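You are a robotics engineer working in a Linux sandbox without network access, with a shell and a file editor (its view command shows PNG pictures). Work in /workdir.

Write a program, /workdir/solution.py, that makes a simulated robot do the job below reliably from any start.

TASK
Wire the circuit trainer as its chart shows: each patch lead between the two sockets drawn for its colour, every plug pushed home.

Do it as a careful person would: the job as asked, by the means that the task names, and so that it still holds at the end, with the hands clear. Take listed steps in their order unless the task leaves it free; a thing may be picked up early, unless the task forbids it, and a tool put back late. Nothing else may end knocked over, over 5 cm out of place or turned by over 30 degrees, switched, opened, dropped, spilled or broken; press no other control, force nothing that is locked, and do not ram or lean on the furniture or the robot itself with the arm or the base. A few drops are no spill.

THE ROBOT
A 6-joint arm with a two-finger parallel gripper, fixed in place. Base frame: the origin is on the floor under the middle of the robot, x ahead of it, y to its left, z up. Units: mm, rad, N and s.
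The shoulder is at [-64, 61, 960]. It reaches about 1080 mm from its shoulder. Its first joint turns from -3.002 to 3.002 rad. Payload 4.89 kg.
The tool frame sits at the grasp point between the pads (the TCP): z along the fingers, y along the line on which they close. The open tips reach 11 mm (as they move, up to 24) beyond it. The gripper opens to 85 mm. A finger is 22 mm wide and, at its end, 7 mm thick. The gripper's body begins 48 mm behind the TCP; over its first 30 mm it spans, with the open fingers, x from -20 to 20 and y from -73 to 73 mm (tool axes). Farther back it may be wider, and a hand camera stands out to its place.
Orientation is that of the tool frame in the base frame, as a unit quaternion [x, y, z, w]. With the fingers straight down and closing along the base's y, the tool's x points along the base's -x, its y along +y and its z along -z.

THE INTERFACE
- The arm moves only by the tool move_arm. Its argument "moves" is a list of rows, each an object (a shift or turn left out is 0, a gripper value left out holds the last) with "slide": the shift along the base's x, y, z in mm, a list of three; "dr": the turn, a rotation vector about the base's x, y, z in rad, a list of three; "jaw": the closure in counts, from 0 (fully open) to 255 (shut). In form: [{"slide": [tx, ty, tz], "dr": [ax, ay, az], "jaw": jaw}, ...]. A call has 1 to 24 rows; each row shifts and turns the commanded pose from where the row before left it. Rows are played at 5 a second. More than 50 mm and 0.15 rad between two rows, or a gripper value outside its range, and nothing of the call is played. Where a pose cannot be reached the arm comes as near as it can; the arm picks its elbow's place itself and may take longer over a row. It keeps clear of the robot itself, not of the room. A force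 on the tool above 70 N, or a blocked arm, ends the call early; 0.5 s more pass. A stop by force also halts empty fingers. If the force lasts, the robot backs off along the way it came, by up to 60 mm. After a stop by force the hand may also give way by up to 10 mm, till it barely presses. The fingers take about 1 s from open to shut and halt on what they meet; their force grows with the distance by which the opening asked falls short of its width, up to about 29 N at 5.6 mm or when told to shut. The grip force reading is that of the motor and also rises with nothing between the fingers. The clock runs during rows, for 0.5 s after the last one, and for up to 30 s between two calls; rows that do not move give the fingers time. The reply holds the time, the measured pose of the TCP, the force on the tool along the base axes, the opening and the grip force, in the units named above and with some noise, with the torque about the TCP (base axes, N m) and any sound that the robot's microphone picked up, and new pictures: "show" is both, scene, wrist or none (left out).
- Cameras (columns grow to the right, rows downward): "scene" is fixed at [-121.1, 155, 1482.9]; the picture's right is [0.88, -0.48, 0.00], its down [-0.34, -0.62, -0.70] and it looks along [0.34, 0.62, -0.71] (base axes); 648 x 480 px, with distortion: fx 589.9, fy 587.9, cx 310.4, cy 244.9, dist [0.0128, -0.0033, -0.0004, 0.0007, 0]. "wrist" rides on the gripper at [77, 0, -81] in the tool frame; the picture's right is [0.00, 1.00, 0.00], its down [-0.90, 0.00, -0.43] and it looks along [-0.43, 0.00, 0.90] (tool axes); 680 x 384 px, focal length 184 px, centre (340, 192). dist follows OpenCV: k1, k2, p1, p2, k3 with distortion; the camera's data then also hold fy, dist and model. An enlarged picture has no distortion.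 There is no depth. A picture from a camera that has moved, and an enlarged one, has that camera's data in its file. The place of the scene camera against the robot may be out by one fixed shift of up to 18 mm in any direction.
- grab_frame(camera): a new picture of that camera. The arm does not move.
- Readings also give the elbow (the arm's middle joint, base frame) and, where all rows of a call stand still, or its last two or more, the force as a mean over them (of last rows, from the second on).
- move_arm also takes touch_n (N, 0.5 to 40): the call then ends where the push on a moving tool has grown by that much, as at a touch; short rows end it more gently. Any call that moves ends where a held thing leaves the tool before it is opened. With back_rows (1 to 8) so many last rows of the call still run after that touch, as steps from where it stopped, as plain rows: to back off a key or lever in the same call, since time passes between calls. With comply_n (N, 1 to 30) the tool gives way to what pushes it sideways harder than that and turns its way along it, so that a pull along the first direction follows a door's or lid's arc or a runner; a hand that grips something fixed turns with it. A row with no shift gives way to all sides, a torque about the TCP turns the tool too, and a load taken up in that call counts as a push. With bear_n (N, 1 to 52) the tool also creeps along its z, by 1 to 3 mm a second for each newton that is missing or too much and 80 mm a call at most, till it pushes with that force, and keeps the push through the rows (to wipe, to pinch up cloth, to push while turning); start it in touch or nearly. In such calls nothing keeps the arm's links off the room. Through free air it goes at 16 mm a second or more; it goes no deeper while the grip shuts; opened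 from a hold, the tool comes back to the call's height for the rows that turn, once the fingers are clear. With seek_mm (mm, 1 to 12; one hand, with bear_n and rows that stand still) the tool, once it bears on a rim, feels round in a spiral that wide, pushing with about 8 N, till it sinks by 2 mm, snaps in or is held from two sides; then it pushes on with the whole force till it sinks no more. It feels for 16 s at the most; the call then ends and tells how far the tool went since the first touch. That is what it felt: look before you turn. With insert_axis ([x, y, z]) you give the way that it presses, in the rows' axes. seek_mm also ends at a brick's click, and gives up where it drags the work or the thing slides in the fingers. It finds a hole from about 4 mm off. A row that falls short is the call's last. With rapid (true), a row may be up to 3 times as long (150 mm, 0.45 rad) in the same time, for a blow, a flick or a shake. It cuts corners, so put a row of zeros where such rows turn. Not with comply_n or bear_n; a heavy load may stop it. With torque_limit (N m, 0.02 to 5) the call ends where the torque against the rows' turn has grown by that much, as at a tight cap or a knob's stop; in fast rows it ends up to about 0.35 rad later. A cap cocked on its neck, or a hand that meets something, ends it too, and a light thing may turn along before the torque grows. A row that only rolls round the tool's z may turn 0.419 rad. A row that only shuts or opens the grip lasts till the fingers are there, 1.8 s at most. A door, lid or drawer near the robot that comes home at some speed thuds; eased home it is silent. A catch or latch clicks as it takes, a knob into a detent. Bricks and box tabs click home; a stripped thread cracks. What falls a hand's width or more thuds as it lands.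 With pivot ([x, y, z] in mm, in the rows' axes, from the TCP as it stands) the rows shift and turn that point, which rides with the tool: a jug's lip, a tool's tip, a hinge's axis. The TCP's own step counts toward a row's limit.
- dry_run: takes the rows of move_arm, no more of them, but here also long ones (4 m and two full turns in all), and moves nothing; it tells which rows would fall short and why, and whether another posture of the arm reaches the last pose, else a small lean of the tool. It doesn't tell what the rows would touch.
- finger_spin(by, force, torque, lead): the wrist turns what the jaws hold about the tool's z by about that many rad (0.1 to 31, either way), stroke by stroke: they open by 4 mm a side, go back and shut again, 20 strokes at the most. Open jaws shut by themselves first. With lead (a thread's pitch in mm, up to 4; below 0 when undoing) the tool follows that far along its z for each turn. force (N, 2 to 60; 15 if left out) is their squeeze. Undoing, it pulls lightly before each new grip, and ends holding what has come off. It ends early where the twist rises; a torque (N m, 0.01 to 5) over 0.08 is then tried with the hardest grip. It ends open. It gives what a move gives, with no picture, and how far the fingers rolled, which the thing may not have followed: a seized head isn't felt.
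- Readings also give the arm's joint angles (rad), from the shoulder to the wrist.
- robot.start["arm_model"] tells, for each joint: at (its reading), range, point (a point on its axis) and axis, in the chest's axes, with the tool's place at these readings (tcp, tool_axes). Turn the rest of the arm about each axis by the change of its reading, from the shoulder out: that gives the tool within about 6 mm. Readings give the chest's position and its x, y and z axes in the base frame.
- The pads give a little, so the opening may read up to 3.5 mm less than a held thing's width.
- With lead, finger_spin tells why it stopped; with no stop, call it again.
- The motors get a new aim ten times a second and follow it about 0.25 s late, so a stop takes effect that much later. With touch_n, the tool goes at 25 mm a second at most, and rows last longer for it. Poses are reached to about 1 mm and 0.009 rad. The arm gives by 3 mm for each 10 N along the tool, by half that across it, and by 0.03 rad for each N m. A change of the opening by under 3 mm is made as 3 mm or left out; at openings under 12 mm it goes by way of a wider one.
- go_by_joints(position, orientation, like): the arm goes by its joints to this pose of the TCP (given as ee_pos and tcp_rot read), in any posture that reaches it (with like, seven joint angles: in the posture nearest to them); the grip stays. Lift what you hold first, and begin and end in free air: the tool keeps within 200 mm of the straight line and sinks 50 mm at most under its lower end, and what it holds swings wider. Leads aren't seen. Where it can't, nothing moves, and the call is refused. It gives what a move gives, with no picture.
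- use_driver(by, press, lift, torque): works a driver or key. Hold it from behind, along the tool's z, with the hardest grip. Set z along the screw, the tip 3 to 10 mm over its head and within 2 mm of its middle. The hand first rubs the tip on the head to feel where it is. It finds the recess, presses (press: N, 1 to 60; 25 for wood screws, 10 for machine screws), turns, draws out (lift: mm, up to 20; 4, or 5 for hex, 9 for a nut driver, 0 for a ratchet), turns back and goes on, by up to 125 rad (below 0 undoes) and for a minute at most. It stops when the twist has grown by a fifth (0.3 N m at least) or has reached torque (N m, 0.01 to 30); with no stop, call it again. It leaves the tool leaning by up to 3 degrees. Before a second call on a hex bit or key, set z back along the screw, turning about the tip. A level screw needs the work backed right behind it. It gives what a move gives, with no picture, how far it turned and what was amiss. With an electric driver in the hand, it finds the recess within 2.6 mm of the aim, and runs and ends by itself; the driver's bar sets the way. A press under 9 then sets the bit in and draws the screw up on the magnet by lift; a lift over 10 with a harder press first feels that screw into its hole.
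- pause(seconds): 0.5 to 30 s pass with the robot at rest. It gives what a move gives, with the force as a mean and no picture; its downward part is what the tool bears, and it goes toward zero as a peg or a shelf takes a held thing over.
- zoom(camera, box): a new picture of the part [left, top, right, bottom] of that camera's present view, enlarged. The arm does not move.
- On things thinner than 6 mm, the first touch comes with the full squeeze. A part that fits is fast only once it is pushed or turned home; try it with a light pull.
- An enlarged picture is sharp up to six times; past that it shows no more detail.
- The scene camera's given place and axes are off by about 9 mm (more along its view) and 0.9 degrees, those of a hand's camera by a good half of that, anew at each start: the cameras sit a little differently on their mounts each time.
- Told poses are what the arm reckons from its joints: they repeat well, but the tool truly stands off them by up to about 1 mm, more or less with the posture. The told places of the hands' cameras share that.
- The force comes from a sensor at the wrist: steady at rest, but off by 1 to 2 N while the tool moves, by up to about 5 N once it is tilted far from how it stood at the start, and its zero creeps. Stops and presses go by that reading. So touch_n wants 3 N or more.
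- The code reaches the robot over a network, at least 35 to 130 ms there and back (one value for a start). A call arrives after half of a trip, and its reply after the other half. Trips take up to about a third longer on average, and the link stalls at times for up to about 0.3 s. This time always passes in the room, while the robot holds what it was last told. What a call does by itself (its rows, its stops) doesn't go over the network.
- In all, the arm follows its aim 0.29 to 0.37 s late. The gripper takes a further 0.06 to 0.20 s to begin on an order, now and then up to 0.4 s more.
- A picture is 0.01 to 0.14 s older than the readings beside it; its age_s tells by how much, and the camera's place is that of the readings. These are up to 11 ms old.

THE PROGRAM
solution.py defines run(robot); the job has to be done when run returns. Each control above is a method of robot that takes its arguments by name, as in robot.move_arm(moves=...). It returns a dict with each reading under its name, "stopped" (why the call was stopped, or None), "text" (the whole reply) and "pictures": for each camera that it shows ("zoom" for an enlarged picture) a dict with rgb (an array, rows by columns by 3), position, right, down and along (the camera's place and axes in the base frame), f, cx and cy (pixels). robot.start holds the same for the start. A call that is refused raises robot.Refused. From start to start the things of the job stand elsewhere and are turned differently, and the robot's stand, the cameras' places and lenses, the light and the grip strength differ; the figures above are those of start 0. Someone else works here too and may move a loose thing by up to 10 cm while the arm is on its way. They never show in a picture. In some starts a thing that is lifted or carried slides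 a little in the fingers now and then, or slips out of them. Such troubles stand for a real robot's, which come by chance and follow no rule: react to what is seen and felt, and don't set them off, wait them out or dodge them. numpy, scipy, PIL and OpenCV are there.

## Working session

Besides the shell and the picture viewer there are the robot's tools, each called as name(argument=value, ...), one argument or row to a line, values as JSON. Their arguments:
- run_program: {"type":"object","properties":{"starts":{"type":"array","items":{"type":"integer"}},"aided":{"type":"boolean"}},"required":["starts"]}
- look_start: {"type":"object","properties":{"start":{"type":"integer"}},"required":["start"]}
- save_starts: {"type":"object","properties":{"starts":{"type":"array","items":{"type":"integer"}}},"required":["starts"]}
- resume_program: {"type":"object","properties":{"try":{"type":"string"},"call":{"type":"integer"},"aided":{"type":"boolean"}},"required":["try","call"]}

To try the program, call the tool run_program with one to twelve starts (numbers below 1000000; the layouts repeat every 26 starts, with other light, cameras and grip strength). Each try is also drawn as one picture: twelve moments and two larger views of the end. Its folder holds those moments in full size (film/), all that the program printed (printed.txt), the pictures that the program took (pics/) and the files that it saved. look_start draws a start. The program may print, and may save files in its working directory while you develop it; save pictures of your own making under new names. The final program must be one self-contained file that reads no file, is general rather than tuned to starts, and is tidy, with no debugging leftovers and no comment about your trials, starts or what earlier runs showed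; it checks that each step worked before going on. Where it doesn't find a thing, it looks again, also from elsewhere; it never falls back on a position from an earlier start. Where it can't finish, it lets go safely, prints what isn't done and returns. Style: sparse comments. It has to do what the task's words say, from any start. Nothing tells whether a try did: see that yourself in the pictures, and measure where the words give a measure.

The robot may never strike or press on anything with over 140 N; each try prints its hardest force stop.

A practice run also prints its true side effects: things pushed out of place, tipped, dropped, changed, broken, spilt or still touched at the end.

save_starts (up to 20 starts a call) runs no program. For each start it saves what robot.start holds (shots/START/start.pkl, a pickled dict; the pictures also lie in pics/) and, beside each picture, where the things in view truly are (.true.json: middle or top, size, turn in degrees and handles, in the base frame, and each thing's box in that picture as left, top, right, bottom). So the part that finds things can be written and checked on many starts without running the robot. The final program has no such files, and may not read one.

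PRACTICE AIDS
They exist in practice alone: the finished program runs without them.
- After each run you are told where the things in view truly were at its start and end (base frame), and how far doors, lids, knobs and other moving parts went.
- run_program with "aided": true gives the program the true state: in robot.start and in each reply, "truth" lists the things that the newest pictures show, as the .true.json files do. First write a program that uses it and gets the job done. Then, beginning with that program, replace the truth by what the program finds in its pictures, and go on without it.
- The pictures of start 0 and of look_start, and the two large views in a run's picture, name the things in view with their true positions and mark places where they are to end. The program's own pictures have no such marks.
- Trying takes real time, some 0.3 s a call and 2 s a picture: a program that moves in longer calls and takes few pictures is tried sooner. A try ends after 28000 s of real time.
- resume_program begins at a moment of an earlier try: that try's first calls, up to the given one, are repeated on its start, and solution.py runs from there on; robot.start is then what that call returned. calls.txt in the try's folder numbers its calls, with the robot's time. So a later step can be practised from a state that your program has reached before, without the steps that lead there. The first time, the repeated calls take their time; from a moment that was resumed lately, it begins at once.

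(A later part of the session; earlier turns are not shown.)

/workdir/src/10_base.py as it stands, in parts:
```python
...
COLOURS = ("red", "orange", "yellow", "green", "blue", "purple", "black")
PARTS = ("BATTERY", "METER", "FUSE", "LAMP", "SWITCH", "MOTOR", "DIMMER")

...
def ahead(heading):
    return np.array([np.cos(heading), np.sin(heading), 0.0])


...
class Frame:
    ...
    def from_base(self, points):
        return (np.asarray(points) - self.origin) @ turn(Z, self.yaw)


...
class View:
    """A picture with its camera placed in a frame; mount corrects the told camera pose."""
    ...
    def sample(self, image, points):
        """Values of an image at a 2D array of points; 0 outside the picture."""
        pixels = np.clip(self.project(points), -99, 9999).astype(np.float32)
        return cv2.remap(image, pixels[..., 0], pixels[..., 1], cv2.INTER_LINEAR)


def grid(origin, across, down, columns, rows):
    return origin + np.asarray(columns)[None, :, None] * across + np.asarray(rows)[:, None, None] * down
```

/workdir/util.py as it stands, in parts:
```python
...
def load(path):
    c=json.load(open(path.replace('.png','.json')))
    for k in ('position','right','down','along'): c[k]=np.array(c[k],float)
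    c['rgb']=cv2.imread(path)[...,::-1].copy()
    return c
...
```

run_program(
  starts=[0,8,23],
)

```text
start 0: the program ran to its end; ended at 30 s after 26 calls; force stops 0; side effects: none; picture: runs/007_start0/film.png
truly, at the start (base frame, mm): red patch lead middle [300.0, 781.0, 744.0]; red patch plug middle [218.0, 845.0, 745.0], turned 42.0 degrees; red patch plug middle [237.0, 869.0, 745.0], turned 40.0 degrees; orange patch lead middle [193.0, 578.0, 742.0]; orange patch plug middle [105.0, 638.0, 745.0], turned 45.0 degrees; orange patch plug middle [132.0, 665.0, 745.0], turned 45.0 degrees; yellow patch lead middle [190.0, 676.0, 742.0]; yellow patch plug middle [90.0, 709.0, 745.0], turned 62.0 degrees; yellow patch plug middle [108.0, 743.0, 745.0], turned 62.0 degrees; green patch lead middle [127.0, 503.0, 742.0]; green patch plug middle [21.0, 509.0, 745.0], turned 76.0 degrees; green patch plug middle [30.0, 546.0, 745.0], turned 76.0 degrees; blue patch lead middle [379.0, 772.0, 742.0]; blue patch plug middle [319.0, 859.0, 745.0], turned 24.0 degrees; blue patch plug middle [353.0, 874.0, 745.0], turned 24.0 degrees; purple patch lead middle [254.0, 749.0, 742.0]
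truly, at the end (base frame, mm): red patch lead middle [300.0, 781.0, 744.0]; red patch plug middle [218.0, 845.0, 745.0], turned 42.0 degrees; red patch plug middle [237.0, 869.0, 745.0], turned 40.0 degrees; orange patch lead middle [193.0, 578.0, 742.0]; orange patch plug middle [105.0, 638.0, 745.0], turned 45.0 degrees; orange patch plug middle [132.0, 665.0, 745.0], turned 45.0 degrees; yellow patch lead middle [190.0, 676.0, 742.0]; yellow patch plug middle [90.0, 709.0, 745.0], turned 62.0 degrees; yellow patch plug middle [108.0, 743.0, 745.0], turned 62.0 degrees; green patch lead middle [127.0, 503.0, 742.0]; green patch plug middle [21.0, 509.0, 745.0], turned 76.0 degrees; green patch plug middle [30.0, 546.0, 745.0], turned 76.0 degrees; blue patch lead middle [379.0, 772.0, 742.0]; blue patch plug middle [319.0, 859.0, 745.0], turned 24.0 degrees; blue patch plug middle [353.0, 874.0, 745.0], turned 24.0 degrees; purple patch lead middle [254.0, 749.0, 742.0]
0 14 [ 0.1 -0.4 -0.5] (np.float64(259.13541029375324), np.float64(1.008855598827096), np.float64(-1.2810794770727085)) [1.007, 0.382, 0.0, 1.641, 2.182, 0.988, -1.283]
   [ 63.7 789.  738.1] 2.3593 [ 0.      0.      0.     -0.0001 -0.0036 -0.0093] 0.016
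1 14 [-0.2 -0.4 -0.1] (np.float64(421.5365908984937), np.float64(1.2772700844394806), np.float64(-0.40766271916181984)) [1.276, 0.384, 0.0, 2.135, 3.065, 1.302, -0.41]
   [ 70.8 791.4 738.1] 2.3501 [-4.0973e+00 -1.2864e+00 -2.5340e+00  1.2000e-03 -1.2100e-02 -4.6000e-03] 0.045
2 14 [-0.3  0.  -0.7] (np.float64(348.6930988295393), np.float64(1.2629101091191202), np.float64(-1.0315439216832438)) [1.262, 0.527, 0.0, 1.923, 2.698, 1.131, -1.031]
   [ 71.3 791.9 738.5] 2.3535 [-5.4740e+00 -3.7790e-01 -2.6481e+00  2.7000e-03 -9.8000e-03 -6.5000e-03] 0.037
3 14 [-0.1 -0.2 -0.5] (np.float64(116.03098568235941), np.float64(1.0222457188623555), np.float64(-1.9060655487715705)) [1.023, 0.864, 0.0, 1.077, 1.724, 0.897, -1.909]
   [ 70.9 791.7 741.5] 2.3534 [-4.9841e+00  1.9850e+00 -4.2211e+00  1.8000e-03 -9.8000e-03 -6.4000e-03] 0.037
4 10 [ 0.1 -0.8 -0.2] (np.float64(197.69978846393485), np.float64(1.1473762418366595), np.float64(-1.197609424196822)) [1.147, 0.831, 0.0, 1.422, 2.714, 1.208, -1.196]
   [ 70.8 791.9 740.1] 2.3572 [-5.7138e+00  4.3480e-01 -3.5086e+00  4.0000e-04 -7.1000e-03 -8.7000e-03] 0.055
5 14 [ 0.  -0.9  0.5] (np.float64(214.43378473478424), np.float64(1.0279181208942278), np.float64(-1.2586729722908867)) [1.028, 0.7, 0.0, 1.485, 2.0, 0.801, -1.253]
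   [ 70.7 791.8 740.3] 2.357 [-5.6062e+00  6.0390e-01 -3.5830e+00  4.0000e-04 -7.2000e-03 -8.5000e-03] 0.054

start 8: the program ran to its end; ended at 31 s after 26 calls; force stops 0; side effects: none; picture: runs/007_start8/film.png
truly, at the start (base frame, mm): red patch lead middle [405.0, 736.0, 743.0]; red patch plug middle [318.0, 796.0, 745.0], turned 44.0 degrees; red patch plug middle [345.0, 825.0, 746.0], turned 45.0 degrees; orange patch lead middle [235.0, 571.0, 742.0]; orange patch plug middle [162.0, 647.0, 745.0], turned 33.0 degrees; orange patch plug middle [194.0, 668.0, 745.0], turned 33.0 degrees; yellow patch lead middle [242.0, 675.0, 742.0]; yellow patch plug middle [149.0, 726.0, 745.0], turned 51.0 degrees; yellow patch plug middle [173.0, 756.0, 745.0], turned 51.0 degrees; green patch lead middle [148.0, 471.0, 742.0]; green patch plug middle [54.0, 520.0, 745.0], turned 52.0 degrees; green patch plug middle [77.0, 550.0, 746.0], turned 52.0 degrees; blue patch lead middle [388.0, 832.0, 742.0]; blue patch plug middle [344.0, 928.0, 745.0], turned 14.0 degrees; blue patch plug middle [381.0, 938.0, 745.0], turned 14.0 degrees; purple patch lead middle [340.0, 698.0, 742.0]
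truly, at the end (base frame, mm): red patch lead middle [405.0, 736.0, 743.0]; red patch plug middle [318.0, 796.0, 745.0], turned 44.0 degrees; red patch plug middle [345.0, 825.0, 746.0], turned 45.0 degrees; orange patch lead middle [235.0, 571.0, 742.0]; orange patch plug middle [162.0, 647.0, 745.0], turned 33.0 degrees; orange patch plug middle [194.0, 668.0, 745.0], turned 33.0 degrees; yellow patch lead middle [242.0, 675.0, 742.0]; yellow patch plug middle [149.0, 726.0, 745.0], turned 51.0 degrees; yellow patch plug middle [173.0, 756.0, 745.0], turned 51.0 degrees; green patch lead middle [148.0, 471.0, 742.0]; blue patch lead middle [388.0, 832.0, 742.0]; blue patch plug middle [344.0, 928.0, 745.0], turned 14.0 degrees; blue patch plug middle [381.0, 938.0, 745.0], turned 14.0 degrees; purple patch lead middle [340.0, 698.0, 742.0]; purple patch plug middle [252.0, 756.0, 745.0], turned 47.0 degrees; purple patch plug middle [278.0, 783.0, 745.0], turned 47.0 degrees
0 13 [ 1.1 -0.3  1.3] (np.float64(227.38240604383532), np.float64(0.9051834034912727), np.float64(-1.4527496599470104)) [0.908, 0.438, 0.0, 1.525, 2.032, 0.976, -1.452]
   [136.3 794.3 744.7] 2.3517 [ 0.     -0.     -0.      0.     -0.0007 -0.0013] 0.027
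1 14 [ 0.9 -0.1  1.8] (np.float64(409.78971516000945), np.float64(1.1441633715166983), np.float64(-0.5209503461856776)) [1.145, 0.377, 0.0, 2.096, 2.983, 1.244, -0.518]
   [140.7 792.3 743.4] 2.3514 [-9.3320e-01 -1.5598e+00 -3.1129e+00  5.1000e-03 -2.3000e-03 -1.2000e-03] 0.036
2 13 [ 1.3 -0.5  1.5] (np.float64(337.9820522119517), np.float64(1.1479292591744432), np.float64(-1.1575436524781548)) [1.148, 0.52, 0.0, 1.885, 2.597, 1.107, -1.159]
   [140.9 792.  742.2] 2.358 [-2.9333e+00 -3.4565e+00 -2.8959e+00  3.1000e-03  3.9000e-03 -4.1000e-03] 0.036
3 14 [1.2 0.1 0.7] (np.float64(83.52204698035166), np.float64(0.9506928599770982), np.float64(-1.9997701029538781)) [0.953, 0.937, 0.0, 0.909, 1.574, 0.916, -1.998]
   [141.7 792.1 738.5] 2.3564 [-3.4297e+00 -6.3490e+00 -1.0237e+00  4.7000e-03  3.0000e-03 -3.3000e-03] 0.066
4 10 [ 1.9 -0.6  0.8] (np.float64(178.26866568596267), np.float64(1.0597741360930615), np.float64(-1.2859201424630535)) [1.061, 0.867, 0.0, 1.342, 2.635, 1.169, -1.285]
   [141.8 792.2 739.7] 2.3547 [-3.3896e+00 -5.1101e+00 -1.7641e+00  5.1000e-03  2.1000e-03 -2.1000e-03] 0.057
5 14 [ 1.7 -0.5  1.3] (np.float64(184.4958622881287), np.float64(0.9444451530267659), np.float64(-1.3677475324491875)) [0.946, 0.749, 0.0, 1.368, 1.855, 0.815, -1.363]
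   [141.8 792.2 740. ] 2.3552 [-3.4307e+00 -4.8840e+00 -1.8505e+00  5.0000e-03  2.2000e-03 -2.4000e-03] 0.06

start 23: the program ran to its end; ended at 28 s after 26 calls; force stops 0; side effects: none; picture: runs/007_start23/film.png
truly, at the start (base frame, mm): red patch lead middle [324.0, -530.0, 742.0]; red patch plug middle [426.0, -558.0, 745.0], turned -114.0 degrees; red patch plug middle [410.0, -592.0, 745.0], turned -114.0 degrees; orange patch lead middle [497.0, -335.0, 742.0]; orange patch plug middle [589.0, -388.0, 745.0], turned -130.0 degrees; orange patch plug middle [565.0, -417.0, 745.0], turned -130.0 degrees; yellow patch lead middle [428.0, -439.0, 743.0]; yellow patch plug middle [534.0, -448.0, 745.0], turned -110.0 degrees; yellow patch plug middle [522.0, -489.0, 745.0], turned -104.0 degrees; green patch lead middle [736.0, -191.0, 742.0]; green patch plug middle [770.0, -291.0, 745.0], turned -171.0 degrees; green patch plug middle [733.0, -297.0, 745.0], turned -171.0 degrees; blue patch lead middle [192.0, -543.0, 742.0]; blue patch plug middle [297.0, -552.0, 745.0], turned -105.0 degrees; blue patch plug middle [287.0, -589.0, 745.0], turned -105.0 degrees; purple patch lead middle [415.0, -435.0, 745.0]
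truly, at the end (base frame, mm): red patch lead middle [324.0, -530.0, 742.0]; red patch plug middle [426.0, -558.0, 745.0], turned -114.0 degrees; red patch plug middle [410.0, -592.0, 745.0], turned -114.0 degrees; orange patch lead middle [497.0, -335.0, 742.0]; orange patch plug middle [589.0, -388.0, 745.0], turned -130.0 degrees; orange patch plug middle [565.0, -417.0, 745.0], turned -130.0 degrees; yellow patch lead middle [428.0, -439.0, 743.0]; yellow patch plug middle [534.0, -448.0, 745.0], turned -110.0 degrees; yellow patch plug middle [522.0, -489.0, 745.0], turned -104.0 degrees; green patch lead middle [736.0, -191.0, 742.0]; green patch plug middle [770.0, -291.0, 745.0], turned -171.0 degrees; green patch plug middle [733.0, -297.0, 745.0], turned -171.0 degrees; blue patch lead middle [192.0, -543.0, 742.0]; blue patch plug middle [297.0, -552.0, 745.0], turned -105.0 degrees; blue patch plug middle [287.0, -589.0, 745.0], turned -105.0 degrees; purple patch lead middle [415.0, -435.0, 745.0]
0 13 [0.  0.3 0.9] (np.float64(456.45804587117993), np.float64(-1.0397127679062486), np.float64(-0.1809320767674612)) [-1.038, 0.0, 0.0, 2.229, 2.815, 1.45, -0.18]
   [ 564.4 -512.7  739.2] -0.7889 [ 0.     -0.      0.      0.0002  0.0035  0.0086] 0.019
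1 14 [0.2 0.5 0.3] (np.float64(368.8301633184712), np.float64(-0.6543137838945613), np.float64(0.6405903484603334)) [-0.653, 0.452, 0.0, 1.981, 2.901, 1.96, 0.644]
   [ 566.2 -508.6  739.9] -0.7846 [ 3.0756e+00 -1.2051e+00 -2.2673e+00 -2.2000e-03  7.0000e-03  6.2000e-03] 0.032
2 13 [0.1 0.2 0.1] (np.float64(362.3297096871004), np.float64(-0.796196511449441), np.float64(-0.010201822306489)) [-0.796, 0.552, 0.0, 1.965, 3.021, 1.566, -0.007]
   [ 566.3 -508.4  740.1] -0.7835 [ 2.7244 -1.4001 -2.6806 -0.0031  0.0085  0.0062] 0.031
3 14 [0.1 0.2 0.4] (np.float64(411.29153185651893), np.float64(-1.385236286333178), np.float64(-0.9856202577226074)) [-1.384, 0.391, 0.0, 2.108, 2.869, 0.962, -0.981]
   [ 566.  -508.5  738.5] -0.7845 [ 2.5129 -2.5874 -1.8405 -0.0027  0.008   0.0069] 0.038
4 10 [-0.3  0.4  0.2] (np.float64(373.2661407301195), np.float64(-1.1249839279603664), np.float64(-0.4424096379652618)) [-1.126, 0.572, 0.0, 1.998, 3.145, 1.655, -0.443]
   [ 565.9 -508.5  739.9] -0.7858 [ 2.6815 -1.4111 -2.5735 -0.0029  0.0071  0.0076] 0.04
5 14 [-0.9  0.3 -0.5] (np.float64(452.4093830583637), np.float64(-1.2348325324425404), np.float64(-0.12705729153224546)) [-1.234, 0.468, 0.0, 2.224, 3.262, 0.993, -0.124]
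   [ 565.7 -508.7  740.2] -0.7853 [ 2.3705 -1.2478 -2.7117 -0.0031  0.0073  0.0074] 0.052
```

```bash
cd /workdir; sed -i 's/^        print(k,len(seen).*$/        pass/; s/^            print(.  .,arm.frame.*$/            pass/' exp1.py; echo "    print([len(s) for _,s in sight],arm.frame.origin.round(1),round(e,3))" >> exp1.py; cat src/10_base.py src/20_trainer.py src/40_arm.py exp1.py > solution.py; ls runs/007_start0
```

```text
calls.txt
data.pkl
film
film.png
pics
printed.txt
solution.py
```

run_program(
  starts=[3,9,13,15,17,20,21,22],
)

```text
start 3: the program ran to its end; ended at 29 s after 26 calls; force stops 0; side effects: none; picture: runs/008_start3/film.png
truly, at the start (base frame, mm): red patch lead middle [266.0, 711.0, 742.0]; red patch plug middle [202.0, 796.0, 745.0], turned 27.0 degrees; red patch plug middle [236.0, 813.0, 745.0], turned 27.0 degrees; orange patch lead middle [124.0, 598.0, 743.0]; orange patch plug middle [21.0, 640.0, 745.0], turned 59.0 degrees; orange patch plug middle [50.0, 666.0, 745.0], turned 60.0 degrees; yellow patch lead middle [171.0, 627.0, 744.0]; yellow patch plug middle [92.0, 695.0, 745.0], turned 43.0 degrees; yellow patch plug middle [115.0, 716.0, 745.0], turned 40.0 degrees; green patch lead middle [65.0, 394.0, 742.0]; green patch plug middle [-16.0, 462.0, 745.0], turned 40.0 degrees; green patch plug middle [14.0, 487.0, 745.0], turned 40.0 degrees; blue patch lead middle [385.0, 733.0, 742.0]; blue patch plug middle [294.0, 786.0, 745.0], turned 50.0 degrees; blue patch plug middle [319.0, 815.0, 745.0], turned 50.0 degrees; purple patch lead middle [237.0, 651.0, 742.0]
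truly, at the end (base frame, mm): red patch lead middle [266.0, 711.0, 742.0]; red patch plug middle [202.0, 796.0, 745.0], turned 27.0 degrees; red patch plug middle [236.0, 813.0, 745.0], turned 27.0 degrees; orange patch lead middle [124.0, 598.0, 743.0]; orange patch plug middle [21.0, 640.0, 745.0], turned 59.0 degrees; orange patch plug middle [50.0, 666.0, 745.0], turned 60.0 degrees; yellow patch lead middle [171.0, 627.0, 744.0]; yellow patch plug middle [92.0, 695.0, 745.0], turned 43.0 degrees; yellow patch plug middle [115.0, 716.0, 745.0], turned 40.0 degrees; green patch lead middle [65.0, 394.0, 742.0]; blue patch lead middle [385.0, 733.0, 742.0]; blue patch plug middle [294.0, 786.0, 745.0], turned 50.0 degrees; blue patch plug middle [319.0, 815.0, 745.0], turned 50.0 degrees; purple patch lead middle [237.0, 651.0, 742.0]; purple patch plug middle [165.0, 728.0, 745.0], turned 33.0 degrees; purple patch plug middle [197.0, 749.0, 745.0], turned 33.0 degrees
[13, 13, 13, 14, 10, 14] [ 35.4 756.9 739.4] 0.048

start 9: the program ran to its end; ended at 28 s after 26 calls; force stops 0; side effects: none; picture: runs/008_start9/film.png
truly, at the start (base frame, mm): red patch lead middle [774.0, 357.0, 742.0]; red patch plug middle [737.0, 456.0, 745.0], turned 10.0 degrees; red patch plug middle [775.0, 463.0, 745.0], turned 10.0 degrees; orange patch lead middle [519.0, 417.0, 742.0]; orange patch plug middle [502.0, 521.0, 745.0], turned -1.0 degrees; orange patch plug middle [540.0, 521.0, 745.0], turned -1.0 degrees; yellow patch lead middle [636.0, 432.0, 742.0]; yellow patch plug middle [590.0, 527.0, 745.0], turned 15.0 degrees; yellow patch plug middle [627.0, 537.0, 745.0], turned 15.0 degrees; green patch lead middle [311.0, 402.0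, 742.0]; green patch plug middle [334.0, 506.0, 745.0], turned -22.0 degrees; green patch plug middle [367.0, 491.0, 745.0], turned -25.0 degrees; blue patch lead middle [801.0, 438.0, 742.0]; blue patch plug middle [775.0, 542.0, 745.0], turned -13.0 degrees; blue patch plug middle [812.0, 534.0, 745.0], turned -13.0 degrees; purple patch lead middle [735.0, 427.0, 746.0]
truly, at the end (base frame, mm): red patch lead middle [774.0, 357.0, 742.0]; red patch plug middle [737.0, 456.0, 745.0], turned 10.0 degrees; red patch plug middle [775.0, 463.0, 745.0], turned 10.0 degrees; orange patch lead middle [519.0, 417.0, 742.0]; orange patch plug middle [502.0, 521.0, 745.0], turned -1.0 degrees; orange patch plug middle [540.0, 521.0, 745.0], turned -1.0 degrees; yellow patch lead middle [636.0, 432.0, 742.0]; yellow patch plug middle [590.0, 527.0, 745.0], turned 15.0 degrees; yellow patch plug middle [627.0, 537.0, 745.0], turned 15.0 degrees; green patch lead middle [311.0, 402.0, 742.0]; blue patch lead middle [801.0, 438.0, 742.0]; blue patch plug middle [775.0, 542.0, 745.0], turned -13.0 degrees; blue patch plug middle [812.0, 534.0, 745.0], turned -13.0 degrees; purple patch lead middle [735.0, 427.0, 746.0]; purple patch plug middle [671.0, 511.0, 745.0], turned 20.0 degrees; purple patch plug middle [706.0, 524.0, 745.0], turned 20.0 degrees
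[14, 11, 12, 13, 10, 14] [610.8 609.5 739.7] 0.054

start 13: the program ran to its end; ended at 28 s after 26 calls; force stops 0; side effects: none; picture: runs/008_start13/film.png
truly, at the start (base frame, mm): red patch lead middle [267.0, 744.0, 742.0]; red patch plug middle [181.0, 806.0, 745.0], turned 44.0 degrees; red patch plug middle [208.0, 832.0, 745.0], turned 44.0 degrees; orange patch lead middle [157.0, 553.0, 742.0]; orange patch plug middle [61.0, 598.0, 745.0], turned 54.0 degrees; orange patch plug middle [83.0, 629.0, 745.0], turned 54.0 degrees; yellow patch lead middle [129.0, 640.0, 742.0]; yellow patch plug middle [44.0, 705.0, 745.0], turned 38.0 degrees; yellow patch plug middle [75.0, 728.0, 745.0], turned 38.0 degrees; green patch lead middle [50.0, 455.0, 742.0]; green patch plug middle [-52.0, 484.0, 745.0], turned 64.0 degrees; green patch plug middle [-35.0, 518.0, 745.0], turned 63.0 degrees; blue patch lead middle [375.0, 722.0, 742.0]; blue patch plug middle [292.0, 788.0, 745.0], turned 41.0 degrees; blue patch plug middle [320.0, 813.0, 745.0], turned 41.0 degrees; purple patch lead middle [222.0, 695.0, 742.0]
truly, at the end (base frame, mm): red patch lead middle [267.0, 744.0, 742.0]; red patch plug middle [181.0, 806.0, 745.0], turned 44.0 degrees; red patch plug middle [208.0, 832.0, 745.0], turned 44.0 degrees; orange patch lead middle [157.0, 553.0, 742.0]; orange patch plug middle [61.0, 598.0, 745.0], turned 54.0 degrees; orange patch plug middle [83.0, 629.0, 745.0], turned 54.0 degrees; yellow patch lead middle [129.0, 640.0, 742.0]; yellow patch plug middle [44.0, 705.0, 745.0], turned 38.0 degrees; yellow patch plug middle [75.0, 728.0, 745.0], turned 38.0 degrees; green patch lead middle [50.0, 455.0,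 742.0]; green patch plug middle [-52.0, 484.0, 745.0], turned 64.0 degrees; green patch plug middle [-35.0, 518.0, 745.0], turned 63.0 degrees; blue patch lead middle [375.0, 722.0, 742.0]; blue patch plug middle [292.0, 788.0, 745.0], turned 41.0 degrees; blue patch plug middle [320.0, 813.0, 745.0], turned 41.0 degrees; purple patch lead middle [222.0, 695.0, 742.0]
[14, 14, 13, 14, 10, 14] [ 34.7 755.8 739.5] 0.048

start 15: the program ran to its end; ended at 30 s after 26 calls; force stops 0; side effects: none; picture: runs/008_start15/film.png
truly, at the start (base frame, mm): red patch lead middle [311.0, 683.0, 744.0]; red patch plug middle [262.0, 785.0, 745.0], turned 24.0 degrees; red patch plug middle [292.0, 778.0, 745.0], turned 25.0 degrees; orange patch lead middle [200.0, 531.0, 742.0]; orange patch plug middle [126.0, 606.0, 745.0], turned 35.0 degrees; orange patch plug middle [157.0, 627.0, 746.0], turned 35.0 degrees; yellow patch lead middle [188.0, 630.0, 742.0]; yellow patch plug middle [91.0, 671.0, 745.0], turned 31.0 degrees; yellow patch plug middle [124.0, 691.0, 745.0], turned 31.0 degrees; green patch lead middle [103.0, 401.0, 742.0]; green patch plug middle [29.0, 476.0, 745.0], turned 34.0 degrees; green patch plug middle [60.0, 498.0, 745.0], turned 34.0 degrees; blue patch lead middle [357.0, 768.0, 742.0]; blue patch plug middle [302.0, 855.0, 745.0], turned 23.0 degrees; blue patch plug middle [333.0, 874.0, 745.0], turned 21.0 degrees; purple patch lead middle [252.0, 669.0, 742.0]
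truly, at the end (base frame, mm): red patch lead middle [311.0, 683.0, 744.0]; red patch plug middle [262.0, 785.0, 745.0], turned 24.0 degrees; red patch plug middle [292.0, 778.0, 745.0], turned 25.0 degrees; orange patch lead middle [200.0, 531.0, 742.0]; orange patch plug middle [126.0, 606.0, 745.0], turned 35.0 degrees; orange patch plug middle [157.0, 627.0, 746.0], turned 35.0 degrees; yellow patch lead middle [188.0, 630.0, 742.0]; yellow patch plug middle [91.0, 671.0, 745.0], turned 31.0 degrees; yellow patch plug middle [124.0, 691.0, 745.0], turned 31.0 degrees; green patch lead middle [103.0, 401.0, 742.0]; green patch plug middle [60.0, 498.0, 745.0], turned 34.0 degrees; blue patch lead middle [357.0, 768.0, 742.0]; blue patch plug middle [302.0, 855.0, 745.0], turned 23.0 degrees; blue patch plug middle [333.0, 874.0, 745.0], turned 21.0 degrees; purple patch lead middle [252.0, 669.0, 742.0]; purple patch plug middle [154.0, 710.0, 745.0], turned 57.0 degrees
[14, 12, 13, 13, 10, 14] [105.9 755.9 740. ] 0.046

start 17: the program ran to its end; ended at 29 s after 26 calls; force stops 0; side effects: none; picture: runs/008_start17/film.png
truly, at the start (base frame, mm): red patch lead middle [634.0, 341.0, 742.0]; red patch plug middle [640.0, 447.0, 745.0], turned -14.0 degrees; red patch plug middle [677.0, 438.0, 745.0], turned -14.0 degrees; orange patch lead middle [471.0, 376.0, 744.0]; orange patch plug middle [410.0, 455.0, 745.0], turned 20.0 degrees; orange patch plug middle [443.0, 484.0, 746.0], turned 23.0 degrees; yellow patch lead middle [483.0, 335.0, 747.0]; yellow patch plug middle [474.0, 445.0, 748.0], turned -5.0 degrees; yellow patch plug middle [520.0, 432.0, 747.0], turned -7.0 degrees; green patch lead middle [261.0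, 360.0, 742.0]; green patch plug middle [259.0, 467.0, 745.0], turned -9.0 degrees; green patch plug middle [296.0, 461.0, 745.0], turned -9.0 degrees; blue patch lead middle [738.0, 424.0, 742.0]; blue patch plug middle [782.0, 520.0, 745.0], turned -35.0 degrees; blue patch plug middle [813.0, 498.0, 745.0], turned -35.0 degrees; purple patch lead middle [527.0, 381.0, 742.0]
truly, at the end (base frame, mm): red patch lead middle [634.0, 341.0, 742.0]; red patch plug middle [640.0, 447.0, 745.0], turned -14.0 degrees; red patch plug middle [677.0, 438.0, 745.0], turned -14.0 degrees; orange patch lead middle [471.0, 376.0, 744.0]; orange patch plug middle [410.0, 455.0, 745.0], turned 20.0 degrees; orange patch plug middle [443.0, 484.0, 746.0], turned 23.0 degrees; yellow patch lead middle [483.0, 335.0, 747.0]; yellow patch plug middle [474.0, 445.0, 748.0], turned -5.0 degrees; yellow patch plug middle [520.0, 432.0, 747.0], turned -7.0 degrees; green patch lead middle [261.0, 360.0, 742.0]; blue patch lead middle [738.0, 424.0, 742.0]; blue patch plug middle [782.0, 520.0, 745.0], turned -35.0 degrees; blue patch plug middle [813.0, 498.0, 745.0], turned -35.0 degrees; purple patch lead middle [527.0, 381.0, 742.0]; purple patch plug middle [562.0, 483.0, 745.0], turned -28.0 degrees; purple patch plug middle [594.0, 461.0, 745.0], turned -29.0 degrees
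[14, 12, 13, 13, 10, 14] [510.8 559.7 739.9] 0.06

start 20: the program ran to its end; ended at 29 s after 26 calls; force stops 0; side effects: none; picture: runs/008_start20/film.png
truly, at the start (base frame, mm): red patch lead middle [342.0, 731.0, 742.0]; red patch plug middle [258.0, 796.0, 745.0], turned 42.0 degrees; red patch plug middle [286.0, 821.0, 745.0], turned 42.0 degrees; orange patch lead middle [207.0, 583.0, 744.0]; orange patch plug middle [117.0, 640.0, 746.0], turned 47.0 degrees; orange patch plug middle [143.0, 667.0, 746.0], turned 47.0 degrees; yellow patch lead middle [181.0, 672.0, 744.0]; yellow patch plug middle [94.0, 734.0, 745.0], turned 38.0 degrees; yellow patch plug middle [124.0, 758.0, 745.0], turned 38.0 degrees; green patch lead middle [5.0, 471.0, 742.0]; green patch plug middle [-63.0, 553.0, 745.0], turned 29.0 degrees; green patch plug middle [-30.0, 571.0, 745.0], turned 29.0 degrees; blue patch lead middle [387.0, 802.0, 742.0]; blue patch plug middle [308.0, 872.0, 745.0], turned 38.0 degrees; blue patch plug middle [338.0, 896.0, 745.0], turned 38.0 degrees; purple patch lead middle [228.0, 686.0, 742.0]
truly, at the end (base frame, mm): red patch lead middle [342.0, 731.0, 742.0]; red patch plug middle [258.0, 796.0, 745.0], turned 42.0 degrees; red patch plug middle [286.0, 821.0, 745.0], turned 42.0 degrees; orange patch lead middle [207.0, 583.0, 744.0]; orange patch plug middle [117.0, 640.0, 746.0], turned 47.0 degrees; orange patch plug middle [143.0, 667.0, 746.0], turned 47.0 degrees; yellow patch lead middle [181.0, 672.0, 744.0]; yellow patch plug middle [94.0, 734.0, 745.0], turned 38.0 degrees; yellow patch plug middle [124.0, 758.0, 745.0], turned 38.0 degrees; green patch lead middle [5.0, 471.0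, 742.0]; green patch plug middle [-63.0, 553.0, 745.0], turned 29.0 degrees; green patch plug middle [-30.0, 571.0, 745.0], turned 29.0 degrees; blue patch lead middle [387.0, 802.0, 742.0]; blue patch plug middle [308.0, 872.0, 745.0], turned 38.0 degrees; blue patch plug middle [338.0, 896.0, 745.0], turned 38.0 degrees; purple patch lead middle [228.0, 686.0, 742.0]
[14, 12, 13, 14, 10, 14] [ 71.4 791.9 740. ] 0.042

start 21: the program ran to its end; ended at 28 s after 26 calls; force stops 0; side effects: none; picture: runs/008_start21/film.png
truly, at the start (base frame, mm): red patch lead middle [690.0, 401.0, 742.0]; red patch plug middle [698.0, 507.0, 745.0], turned -15.0 degrees; red patch plug middle [735.0, 497.0, 745.0], turned -15.0 degrees; orange patch lead middle [466.0, 344.0, 743.0]; orange patch plug middle [461.0, 449.0, 746.0], turned -7.0 degrees; orange patch plug middle [500.0, 444.0, 746.0], turned -7.0 degrees; yellow patch lead middle [530.0, 422.0, 742.0]; yellow patch plug middle [475.0, 511.0, 745.0], turned -6.0 degrees; yellow patch plug middle [513.0, 507.0, 745.0], turned -6.0 degrees; green patch lead middle [273.0, 391.0, 742.0]; green patch plug middle [285.0, 497.0, 745.0], turned -16.0 degrees; green patch plug middle [321.0, 486.0, 745.0], turned -16.0 degrees; blue patch lead middle [815.0, 447.0, 742.0]; blue patch plug middle [839.0, 550.0, 745.0], turned -23.0 degrees; blue patch plug middle [874.0, 535.0, 745.0], turned -23.0 degrees; purple patch lead middle [618.0, 405.0, 742.0]
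truly, at the end (base frame, mm): red patch lead middle [690.0, 401.0, 742.0]; red patch plug middle [698.0, 507.0, 745.0], turned -15.0 degrees; red patch plug middle [735.0, 497.0, 745.0], turned -15.0 degrees; orange patch lead middle [466.0, 344.0, 743.0]; orange patch plug middle [461.0, 449.0, 746.0], turned -7.0 degrees; orange patch plug middle [500.0, 444.0, 746.0], turned -7.0 degrees; yellow patch lead middle [530.0, 422.0, 742.0]; yellow patch plug middle [475.0, 511.0, 745.0], turned -6.0 degrees; yellow patch plug middle [513.0, 507.0, 745.0], turned -6.0 degrees; green patch lead middle [273.0, 391.0, 742.0]; blue patch lead middle [815.0, 447.0, 742.0]; blue patch plug middle [839.0, 550.0, 745.0], turned -23.0 degrees; blue patch plug middle [874.0, 535.0, 745.0], turned -23.0 degrees; purple patch lead middle [618.0, 405.0, 742.0]; purple patch plug middle [574.0, 502.0, 745.0], turned 14.0 degrees; purple patch plug middle [611.0, 511.0, 745.0], turned 14.0 degrees
[14, 13, 13, 14, 10, 14] [559.9 559.2 740.1] 0.042

start 22: the program ran to its end; ended at 30 s after 26 calls; force stops 0; side effects: none; picture: runs/008_start22/film.png
truly, at the start (base frame, mm): red patch lead middle [431.0, 755.0, 742.0]; red patch plug middle [336.0, 803.0, 746.0], turned 53.0 degrees; red patch plug middle [359.0, 833.0, 745.0], turned 53.0 degrees; orange patch lead middle [218.0, 558.0, 742.0]; orange patch plug middle [148.0, 637.0, 745.0], turned 31.0 degrees; orange patch plug middle [180.0, 657.0, 745.0], turned 31.0 degrees; yellow patch lead middle [310.0, 701.0, 742.0]; yellow patch plug middle [204.0, 711.0, 745.0], turned 74.0 degrees; yellow patch plug middle [215.0, 747.0, 745.0], turned 74.0 degrees; green patch lead middle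 [40.0, 460.0, 742.0]; green patch plug middle [-35.0, 535.0, 745.0], turned 35.0 degrees; green patch plug middle [-4.0, 557.0, 745.0], turned 35.0 degrees; blue patch lead middle [498.0, 882.0, 742.0]; blue patch plug middle [394.0, 899.0, 745.0], turned 71.0 degrees; blue patch plug middle [406.0, 935.0, 745.0], turned 71.0 degrees; purple patch lead middle [327.0, 772.0, 744.0]
truly, at the end (base frame, mm): red patch lead middle [431.0, 755.0, 742.0]; red patch plug middle [336.0, 803.0, 746.0], turned 53.0 degrees; red patch plug middle [359.0, 833.0, 745.0], turned 53.0 degrees; orange patch lead middle [218.0, 558.0, 742.0]; orange patch plug middle [148.0, 637.0, 745.0], turned 31.0 degrees; orange patch plug middle [180.0, 657.0, 745.0], turned 31.0 degrees; yellow patch lead middle [310.0, 701.0, 742.0]; yellow patch plug middle [204.0, 711.0, 745.0], turned 74.0 degrees; yellow patch plug middle [215.0, 747.0, 745.0], turned 74.0 degrees; green patch plug middle [-35.0, 535.0, 745.0], turned 35.0 degrees; green patch plug middle [-4.0, 557.0, 745.0], turned 35.0 degrees; blue patch lead middle [498.0, 882.0, 742.0]; blue patch plug middle [394.0, 899.0, 745.0], turned 71.0 degrees; blue patch plug middle [406.0, 935.0, 745.0], turned 71.0 degrees; purple patch lead middle [327.0, 772.0, 744.0]; purple patch plug middle [281.0, 846.0, 745.0], turned 49.0 degrees
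[14, 14, 13, 14, 10, 14] [140.  791.6 739.1] 0.115
```

```bash
cd /workdir; python3 -c "
import pickle,cv2,numpy as np,glob
L=[]
for f in ['007_start0','008_start22','008_start15']:
    d=pickle.load(open(f'runs/{f}/data.pkl','rb'))['keep']
    L.append(np.hstack([d[k]['rgb'] for k in ('chart','left')]))
cv2.imwrite('view/a.png',np.vstack(L)[...,::-1])
"
```

```text
(no output)
```

View /workdir/view/a.png

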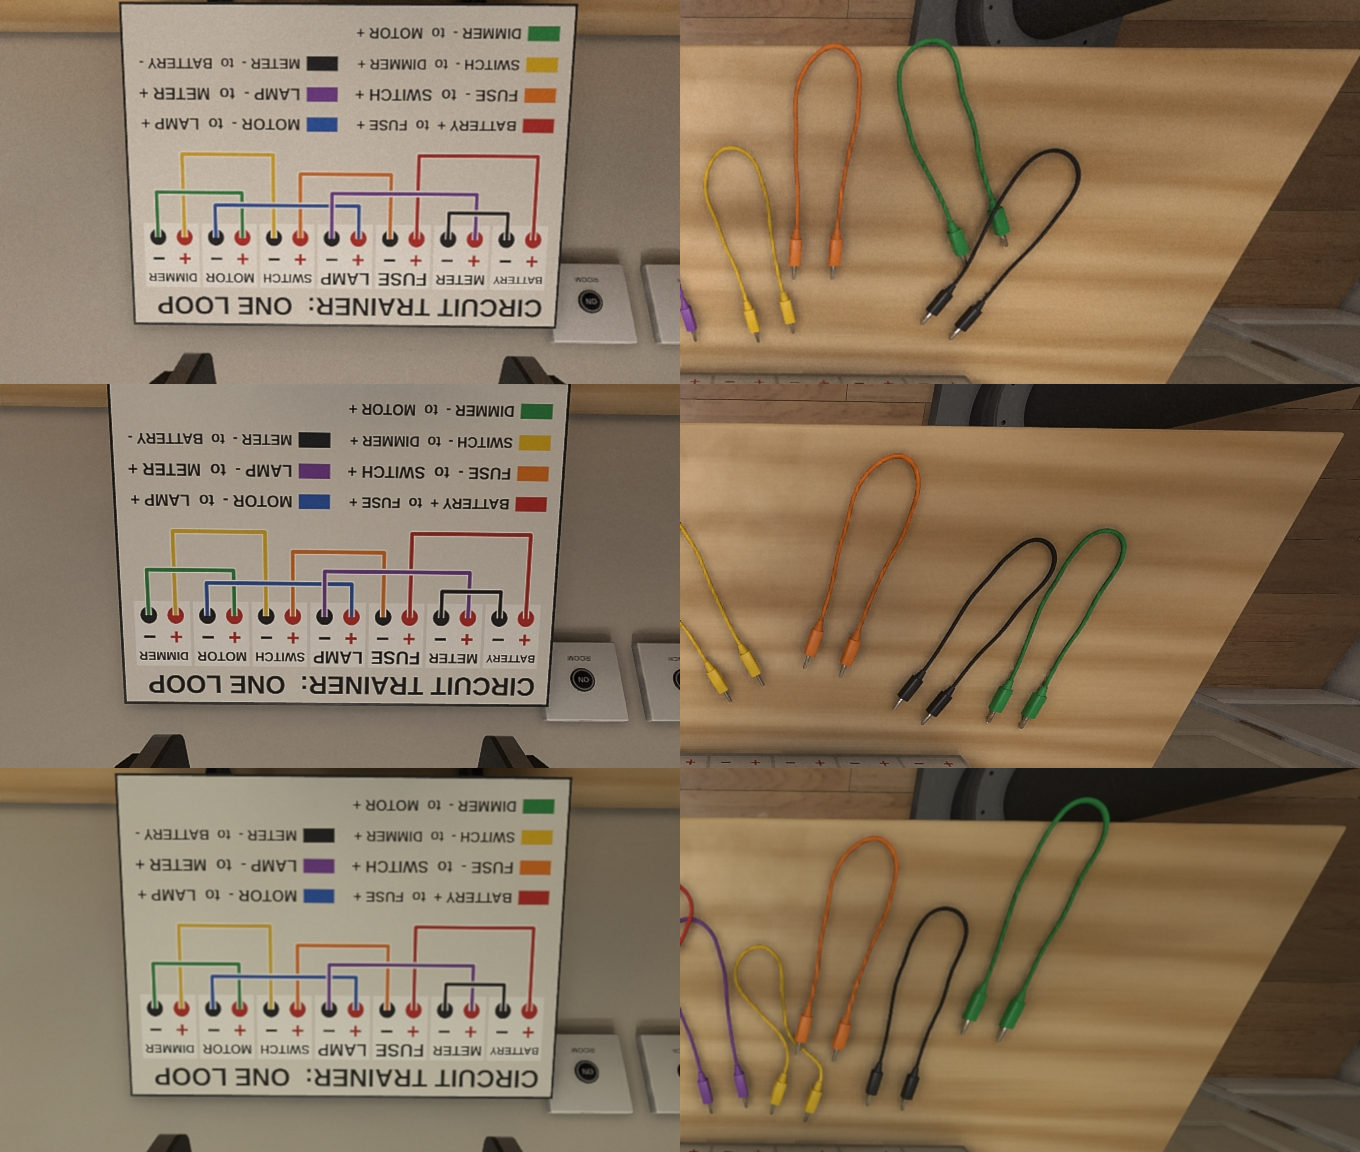

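```bash
cd /workdir; cat >> src/20_trainer.py <<'EOF'


def chart_plane(ys, heights):
    """Points on the leaning board behind the trainer, roughly."""
    return grid(np.array([110.0, 0, 90]), Y, np.array([0.3, 0, 0.954]), ys, heights)


def read_chart(view):
    """The two socket numbers for each colour, or None if the chart is not clear."""
    step = 0.5
    chart = view.sample(view.rgb, chart_plane(np.arange(300, -300, -step), np.arange(400, 60, -step)))
    chart = chart.astype(np.float32) + 1
    chart /= cv2.blur(cv2.morphologyEx(chart, cv2.MORPH_CLOSE, np.ones((71, 71))), (41, 41))
    ink = cv2.morphologyEx((chart[..., 1] < 0.6).astype(np.uint8), cv2.MORPH_OPEN,
                           cv2.getStructuringElement(cv2.MORPH_ELLIPSE, (13, 13)))
    _, _, stats, centres = cv2.connectedComponentsWithStats(ink)
    wide, high = stats[:, 2] * step, stats[:, 3] * step
    discs = centres[(wide > 10) & (wide < 22) & (high > 6) & (high < 24)]
    for u, v in discs:
        for slope in np.arange(-0.1, 0.1, 0.01):
            row = discs[np.abs(discs[:, 1] - v - slope * (discs[:, 0] - u)) < 4 / step]
            row = row[np.argsort(row[:, 0])]
            gaps = np.diff(row[:, 0])
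            if len(row) == 14 and gaps.max() < 1.6 * gaps.min():
                wiring = read_lines(chart, row, gaps.mean())
                if wiring:
                    return wiring
    return None


def read_lines(chart, discs, pitch):
    """Match the lines that leave the drawn sockets with the colours, two for each."""
    inks = []
    for u, v in discs:
        stub = chart[int(v + 0.55 * pitch):int(v + 0.75 * pitch), int(u - 0.25 * pitch):int(u + 0.25 * pitch)]
        stub = stub.mean(0)
        inks.append(stub[stub.sum(1).argmin()])
    misfit = np.linalg.norm(np.array(inks)[:, None] - np.repeat(CHART_INKS, 2, 0), axis=2)
    sockets, ends = linear_sum_assignment(misfit)
    if misfit[sockets, ends].max() > 0.35:
        return None
    return {colour: sockets[ends // 2 == k].tolist() for k, colour in enumerate(COLOURS)}
EOF
python3 - <<'EOF'
s=open('/workdir/src/10_base.py').read()
s=s.replace('''PARTS = (''','''CHART_INKS = np.array([[0.85, 0.24, 0.24], [1.0, 0.56, 0.22], [1.0, 0.85, 0.26], [0.26, 0.6, 0.36],
                       [0.25, 0.43, 0.85], [0.6, 0.34, 0.75], [0.22, 0.22, 0.23]])  # relative to the paper
PARTS = (''')
open('/workdir/src/10_base.py','w').write(s)
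EOF
cat > t_col.py <<'EOF'
import pickle,glob,json,re
src=open('src/10_base.py').read()+open('src/20_trainer.py').read()
src=src.replace("    sockets, ends = linear","    INK.append(inks)\n    sockets, ends = linear")
INK=[]
exec(src)
np.set_printoptions(precision=2,suppress=True,linewidth=200)
for f in sorted(glob.glob('runs/00[78]_start*')):
    d=pickle.load(open(f+'/data.pkl','rb')); fr=Frame(*d['frame'])
    print(f,read_chart(View(d['keep']['chart'],fr,d['mount'])), read_chart(View(d['keep']['chart0'],fr,d['mount'])) is not None)
    n=int(f.split('start')[1])
    tr=json.load(open(f'shots/{n}/pics/000_scene.true.json'))['things']
    out={}
    for k in ('left','right'):
        v=View(d['keep'][k],fr,d['mount'])
        im=np.log(cv2.GaussianBlur(v.rgb.astype(np.float32),(0,0),1)+4)
        T=v.sample(im,grid(0.,X,Y,np.arange(-270,-30,3),np.arange(0,300,3)*(1 if k=='left' else -1))).reshape(-1,3)
        w=np.median(T,0); out['wood'+k[0]]=np.r_[w[0]-w[1],w[1]-w[2],w[1]]
        for q in tr:
            if 'plug' in q['name']:
                a=np.radians(q['yaw']+90); p=fr.from_base(np.array(q['centre'])-7.5*ahead(a))
                if (p[1]>0)==(k=='left'):
                    c=v.sample(im,p[None,None])[0,0]-w
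                    out[q['name'].split()[0]]=np.r_[c[0]-c[1],c[1]-c[2],c[0]]
    print('   ',*[f'{k}{out[k]}' for k in sorted(out)])
print(np.median(np.array(INK),0).T); print(np.std(np.array(INK),0).T)
EOF
python3 t_col.py
```

```text
runs/007_start0 {'red': [0, 4], 'orange': [5, 8], 'yellow': [9, 12], 'green': [10, 13], 'blue': [6, 11], 'purple': [2, 7], 'black': [1, 3]} False
    blue[-0.55 -0.82 -0.98] green[-0.95  0.23 -0.98] orange[0.31 0.2  0.26] red[ 0.81 -0.2   0.04] woodl[0.23 0.35 4.86] woodr[0.22 0.31 4.95] yellow[-0.01  0.73  0.31]
runs/007_start23 {'red': [0, 4], 'orange': [5, 8], 'yellow': [9, 12], 'green': [10, 13], 'blue': [6, 11], 'purple': [2, 7], 'black': [1, 3]} False
    blue[-0.5  -0.78 -0.9 ] green[-0.92  0.29 -1.18] orange[0.36 0.4  0.18] red[ 0.77 -0.2  -0.01] woodl[0.24 0.39 4.85] woodr[0.23 0.35 4.98] yellow[0.01 0.82 0.14]
runs/007_start8 {'red': [0, 4], 'orange': [5, 8], 'yellow': [9, 12], 'green': [10, 13], 'blue': [6, 11], 'purple': [2, 7], 'black': [1, 3]} False
    blue[-0.66 -0.88 -1.08] green[-0.96  0.21 -0.97] orange[0.31 0.21 0.25] red[ 0.76 -0.2   0.01] woodl[0.22 0.32 4.74] woodr[0.21 0.29 4.81] yellow[-0.02  0.78  0.29]
runs/008_start13 {'red': [0, 4], 'orange': [5, 8], 'yellow': [9, 12], 'green': [10, 13], 'blue': [6, 11], 'purple': [2, 7], 'black': [1, 3]} False
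    blue[-0.49 -0.79 -0.84] green[-0.93  0.21 -0.89] orange[0.32 0.24 0.25] red[ 0.82 -0.21  0.05] woodl[0.22 0.39 4.84] woodr[0.2  0.35 5.02] yellow[0.01 0.84 0.15]
runs/008_start15 {'red': [0, 4], 'orange': [5, 8], 'yellow': [9, 12], 'green': [10, 13], 'blue': [6, 11], 'purple': [2, 7], 'black': [1, 3]} False
    blue[-0.63 -0.88 -1.06] green[-0.83  0.15 -0.85] orange[0.32 0.26 0.29] red[ 0.78 -0.21  0.02] woodl[0.21 0.4  4.73] woodr[0.2  0.36 4.82] yellow[-0.01  0.78  0.29]
runs/008_start17 {'red': [0, 4], 'orange': [5, 8], 'yellow': [9, 12], 'green': [10, 13], 'blue': [6, 11], 'purple': [2, 7], 'black': [1, 3]} False
    blue[-0.66 -0.88 -1.09] green[-0.84  0.16 -0.77] orange[0.35 0.39 0.3 ] red[ 0.77 -0.23  0.04] woodl[0.22 0.38 4.71] woodr[0.21 0.34 4.85] yellow[0.02 0.97 0.12]
runs/008_start20 {'red': [0, 4], 'orange': [5, 8], 'yellow': [9, 12], 'green': [10, 13], 'blue': [6, 11], 'purple': [2, 7], 'black': [1, 3]} False
    blue[-0.58 -0.82 -1.12] green[-0.85  0.17 -0.78] orange[0.33 0.26 0.22] red[ 0.72 -0.2  -0.02] woodl[0.21 0.3  4.95] woodr[0.2  0.25 5.05] yellow[0.01 0.83 0.14]
runs/008_start21 {'red': [0, 4], 'orange': [5, 8], 'yellow': [9, 12], 'green': [10, 13], 'blue': [6, 11], 'purple': [2, 7], 'black': [1, 3]} False
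    blue[-0.65 -0.88 -1.19] green[-0.85  0.17 -0.77] orange[0.33 0.25 0.24] red[ 0.86 -0.2   0.04] woodl[0.18 0.34 4.78] woodr[0.17 0.31 4.95] yellow[-0.    0.8   0.27]
runs/008_start22 {'red': [0, 4], 'orange': [5, 8], 'yellow': [9, 12], 'green': [10, 13], 'blue': [6, 11], 'purple': [2, 7], 'black': [1, 3]} False
    blue[-0.53 -0.83 -0.86] green[-0.97  0.3  -1.1 ] orange[0.32 0.25 0.23] red[ 0.76 -0.24  0.03] woodl[0.25 0.36 4.73] woodr[0.23 0.34 4.79] yellow[-0.    0.76  0.14]
runs/008_start3 {'red': [0, 4], 'orange': [5, 8], 'yellow': [9, 12], 'green': [10, 13], 'blue': [6, 11], 'purple': [2, 7], 'black': [1, 3]} False
    blue[-0.47 -0.73 -0.76] green[-0.79  0.15 -0.8 ] orange[0.31 0.4  0.27] red[ 0.78 -0.21  0.07] woodl[0.2  0.37 4.95] woodr[0.21 0.32 5.09] yellow[-0.02  0.68  0.16]
runs/008_start9 {'red': [0, 4], 'orange': [5, 8], 'yellow': [9, 12], 'green': [10, 13], 'blue': [6, 11], 'purple': [2, 7], 'black': [1, 3]} False
    blue[-0.57 -0.82 -0.97] green[-0.8   0.15 -0.73] orange[0.34 0.35 0.27] red[ 0.65 -0.24  0.  ] woodl[0.18 0.3  5.  ] woodr[0.16 0.27 5.08] yellow[0.01 0.7  0.15]
[[0.67 0.39 0.58 0.37 0.68 0.8  0.47 0.53 0.81 0.86 0.51 0.48 0.87 0.53]
 [0.51 0.37 0.51 0.37 0.51 0.64 0.5  0.47 0.65 0.79 0.61 0.5  0.78 0.63]
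 [0.47 0.34 0.6  0.35 0.45 0.49 0.61 0.55 0.53 0.54 0.46 0.63 0.56 0.51]]
[[0.09 0.14 0.11 0.12 0.09 0.07 0.13 0.11 0.06 0.04 0.1  0.1  0.04 0.09]
 [0.12 0.15 0.13 0.12 0.13 0.08 0.12 0.12 0.07 0.05 0.08 0.1  0.06 0.07]
 [0.12 0.15 0.11 0.12 0.12 0.11 0.1  0.1  0.1  0.1  0.09 0.07 0.09 0.09]]
```

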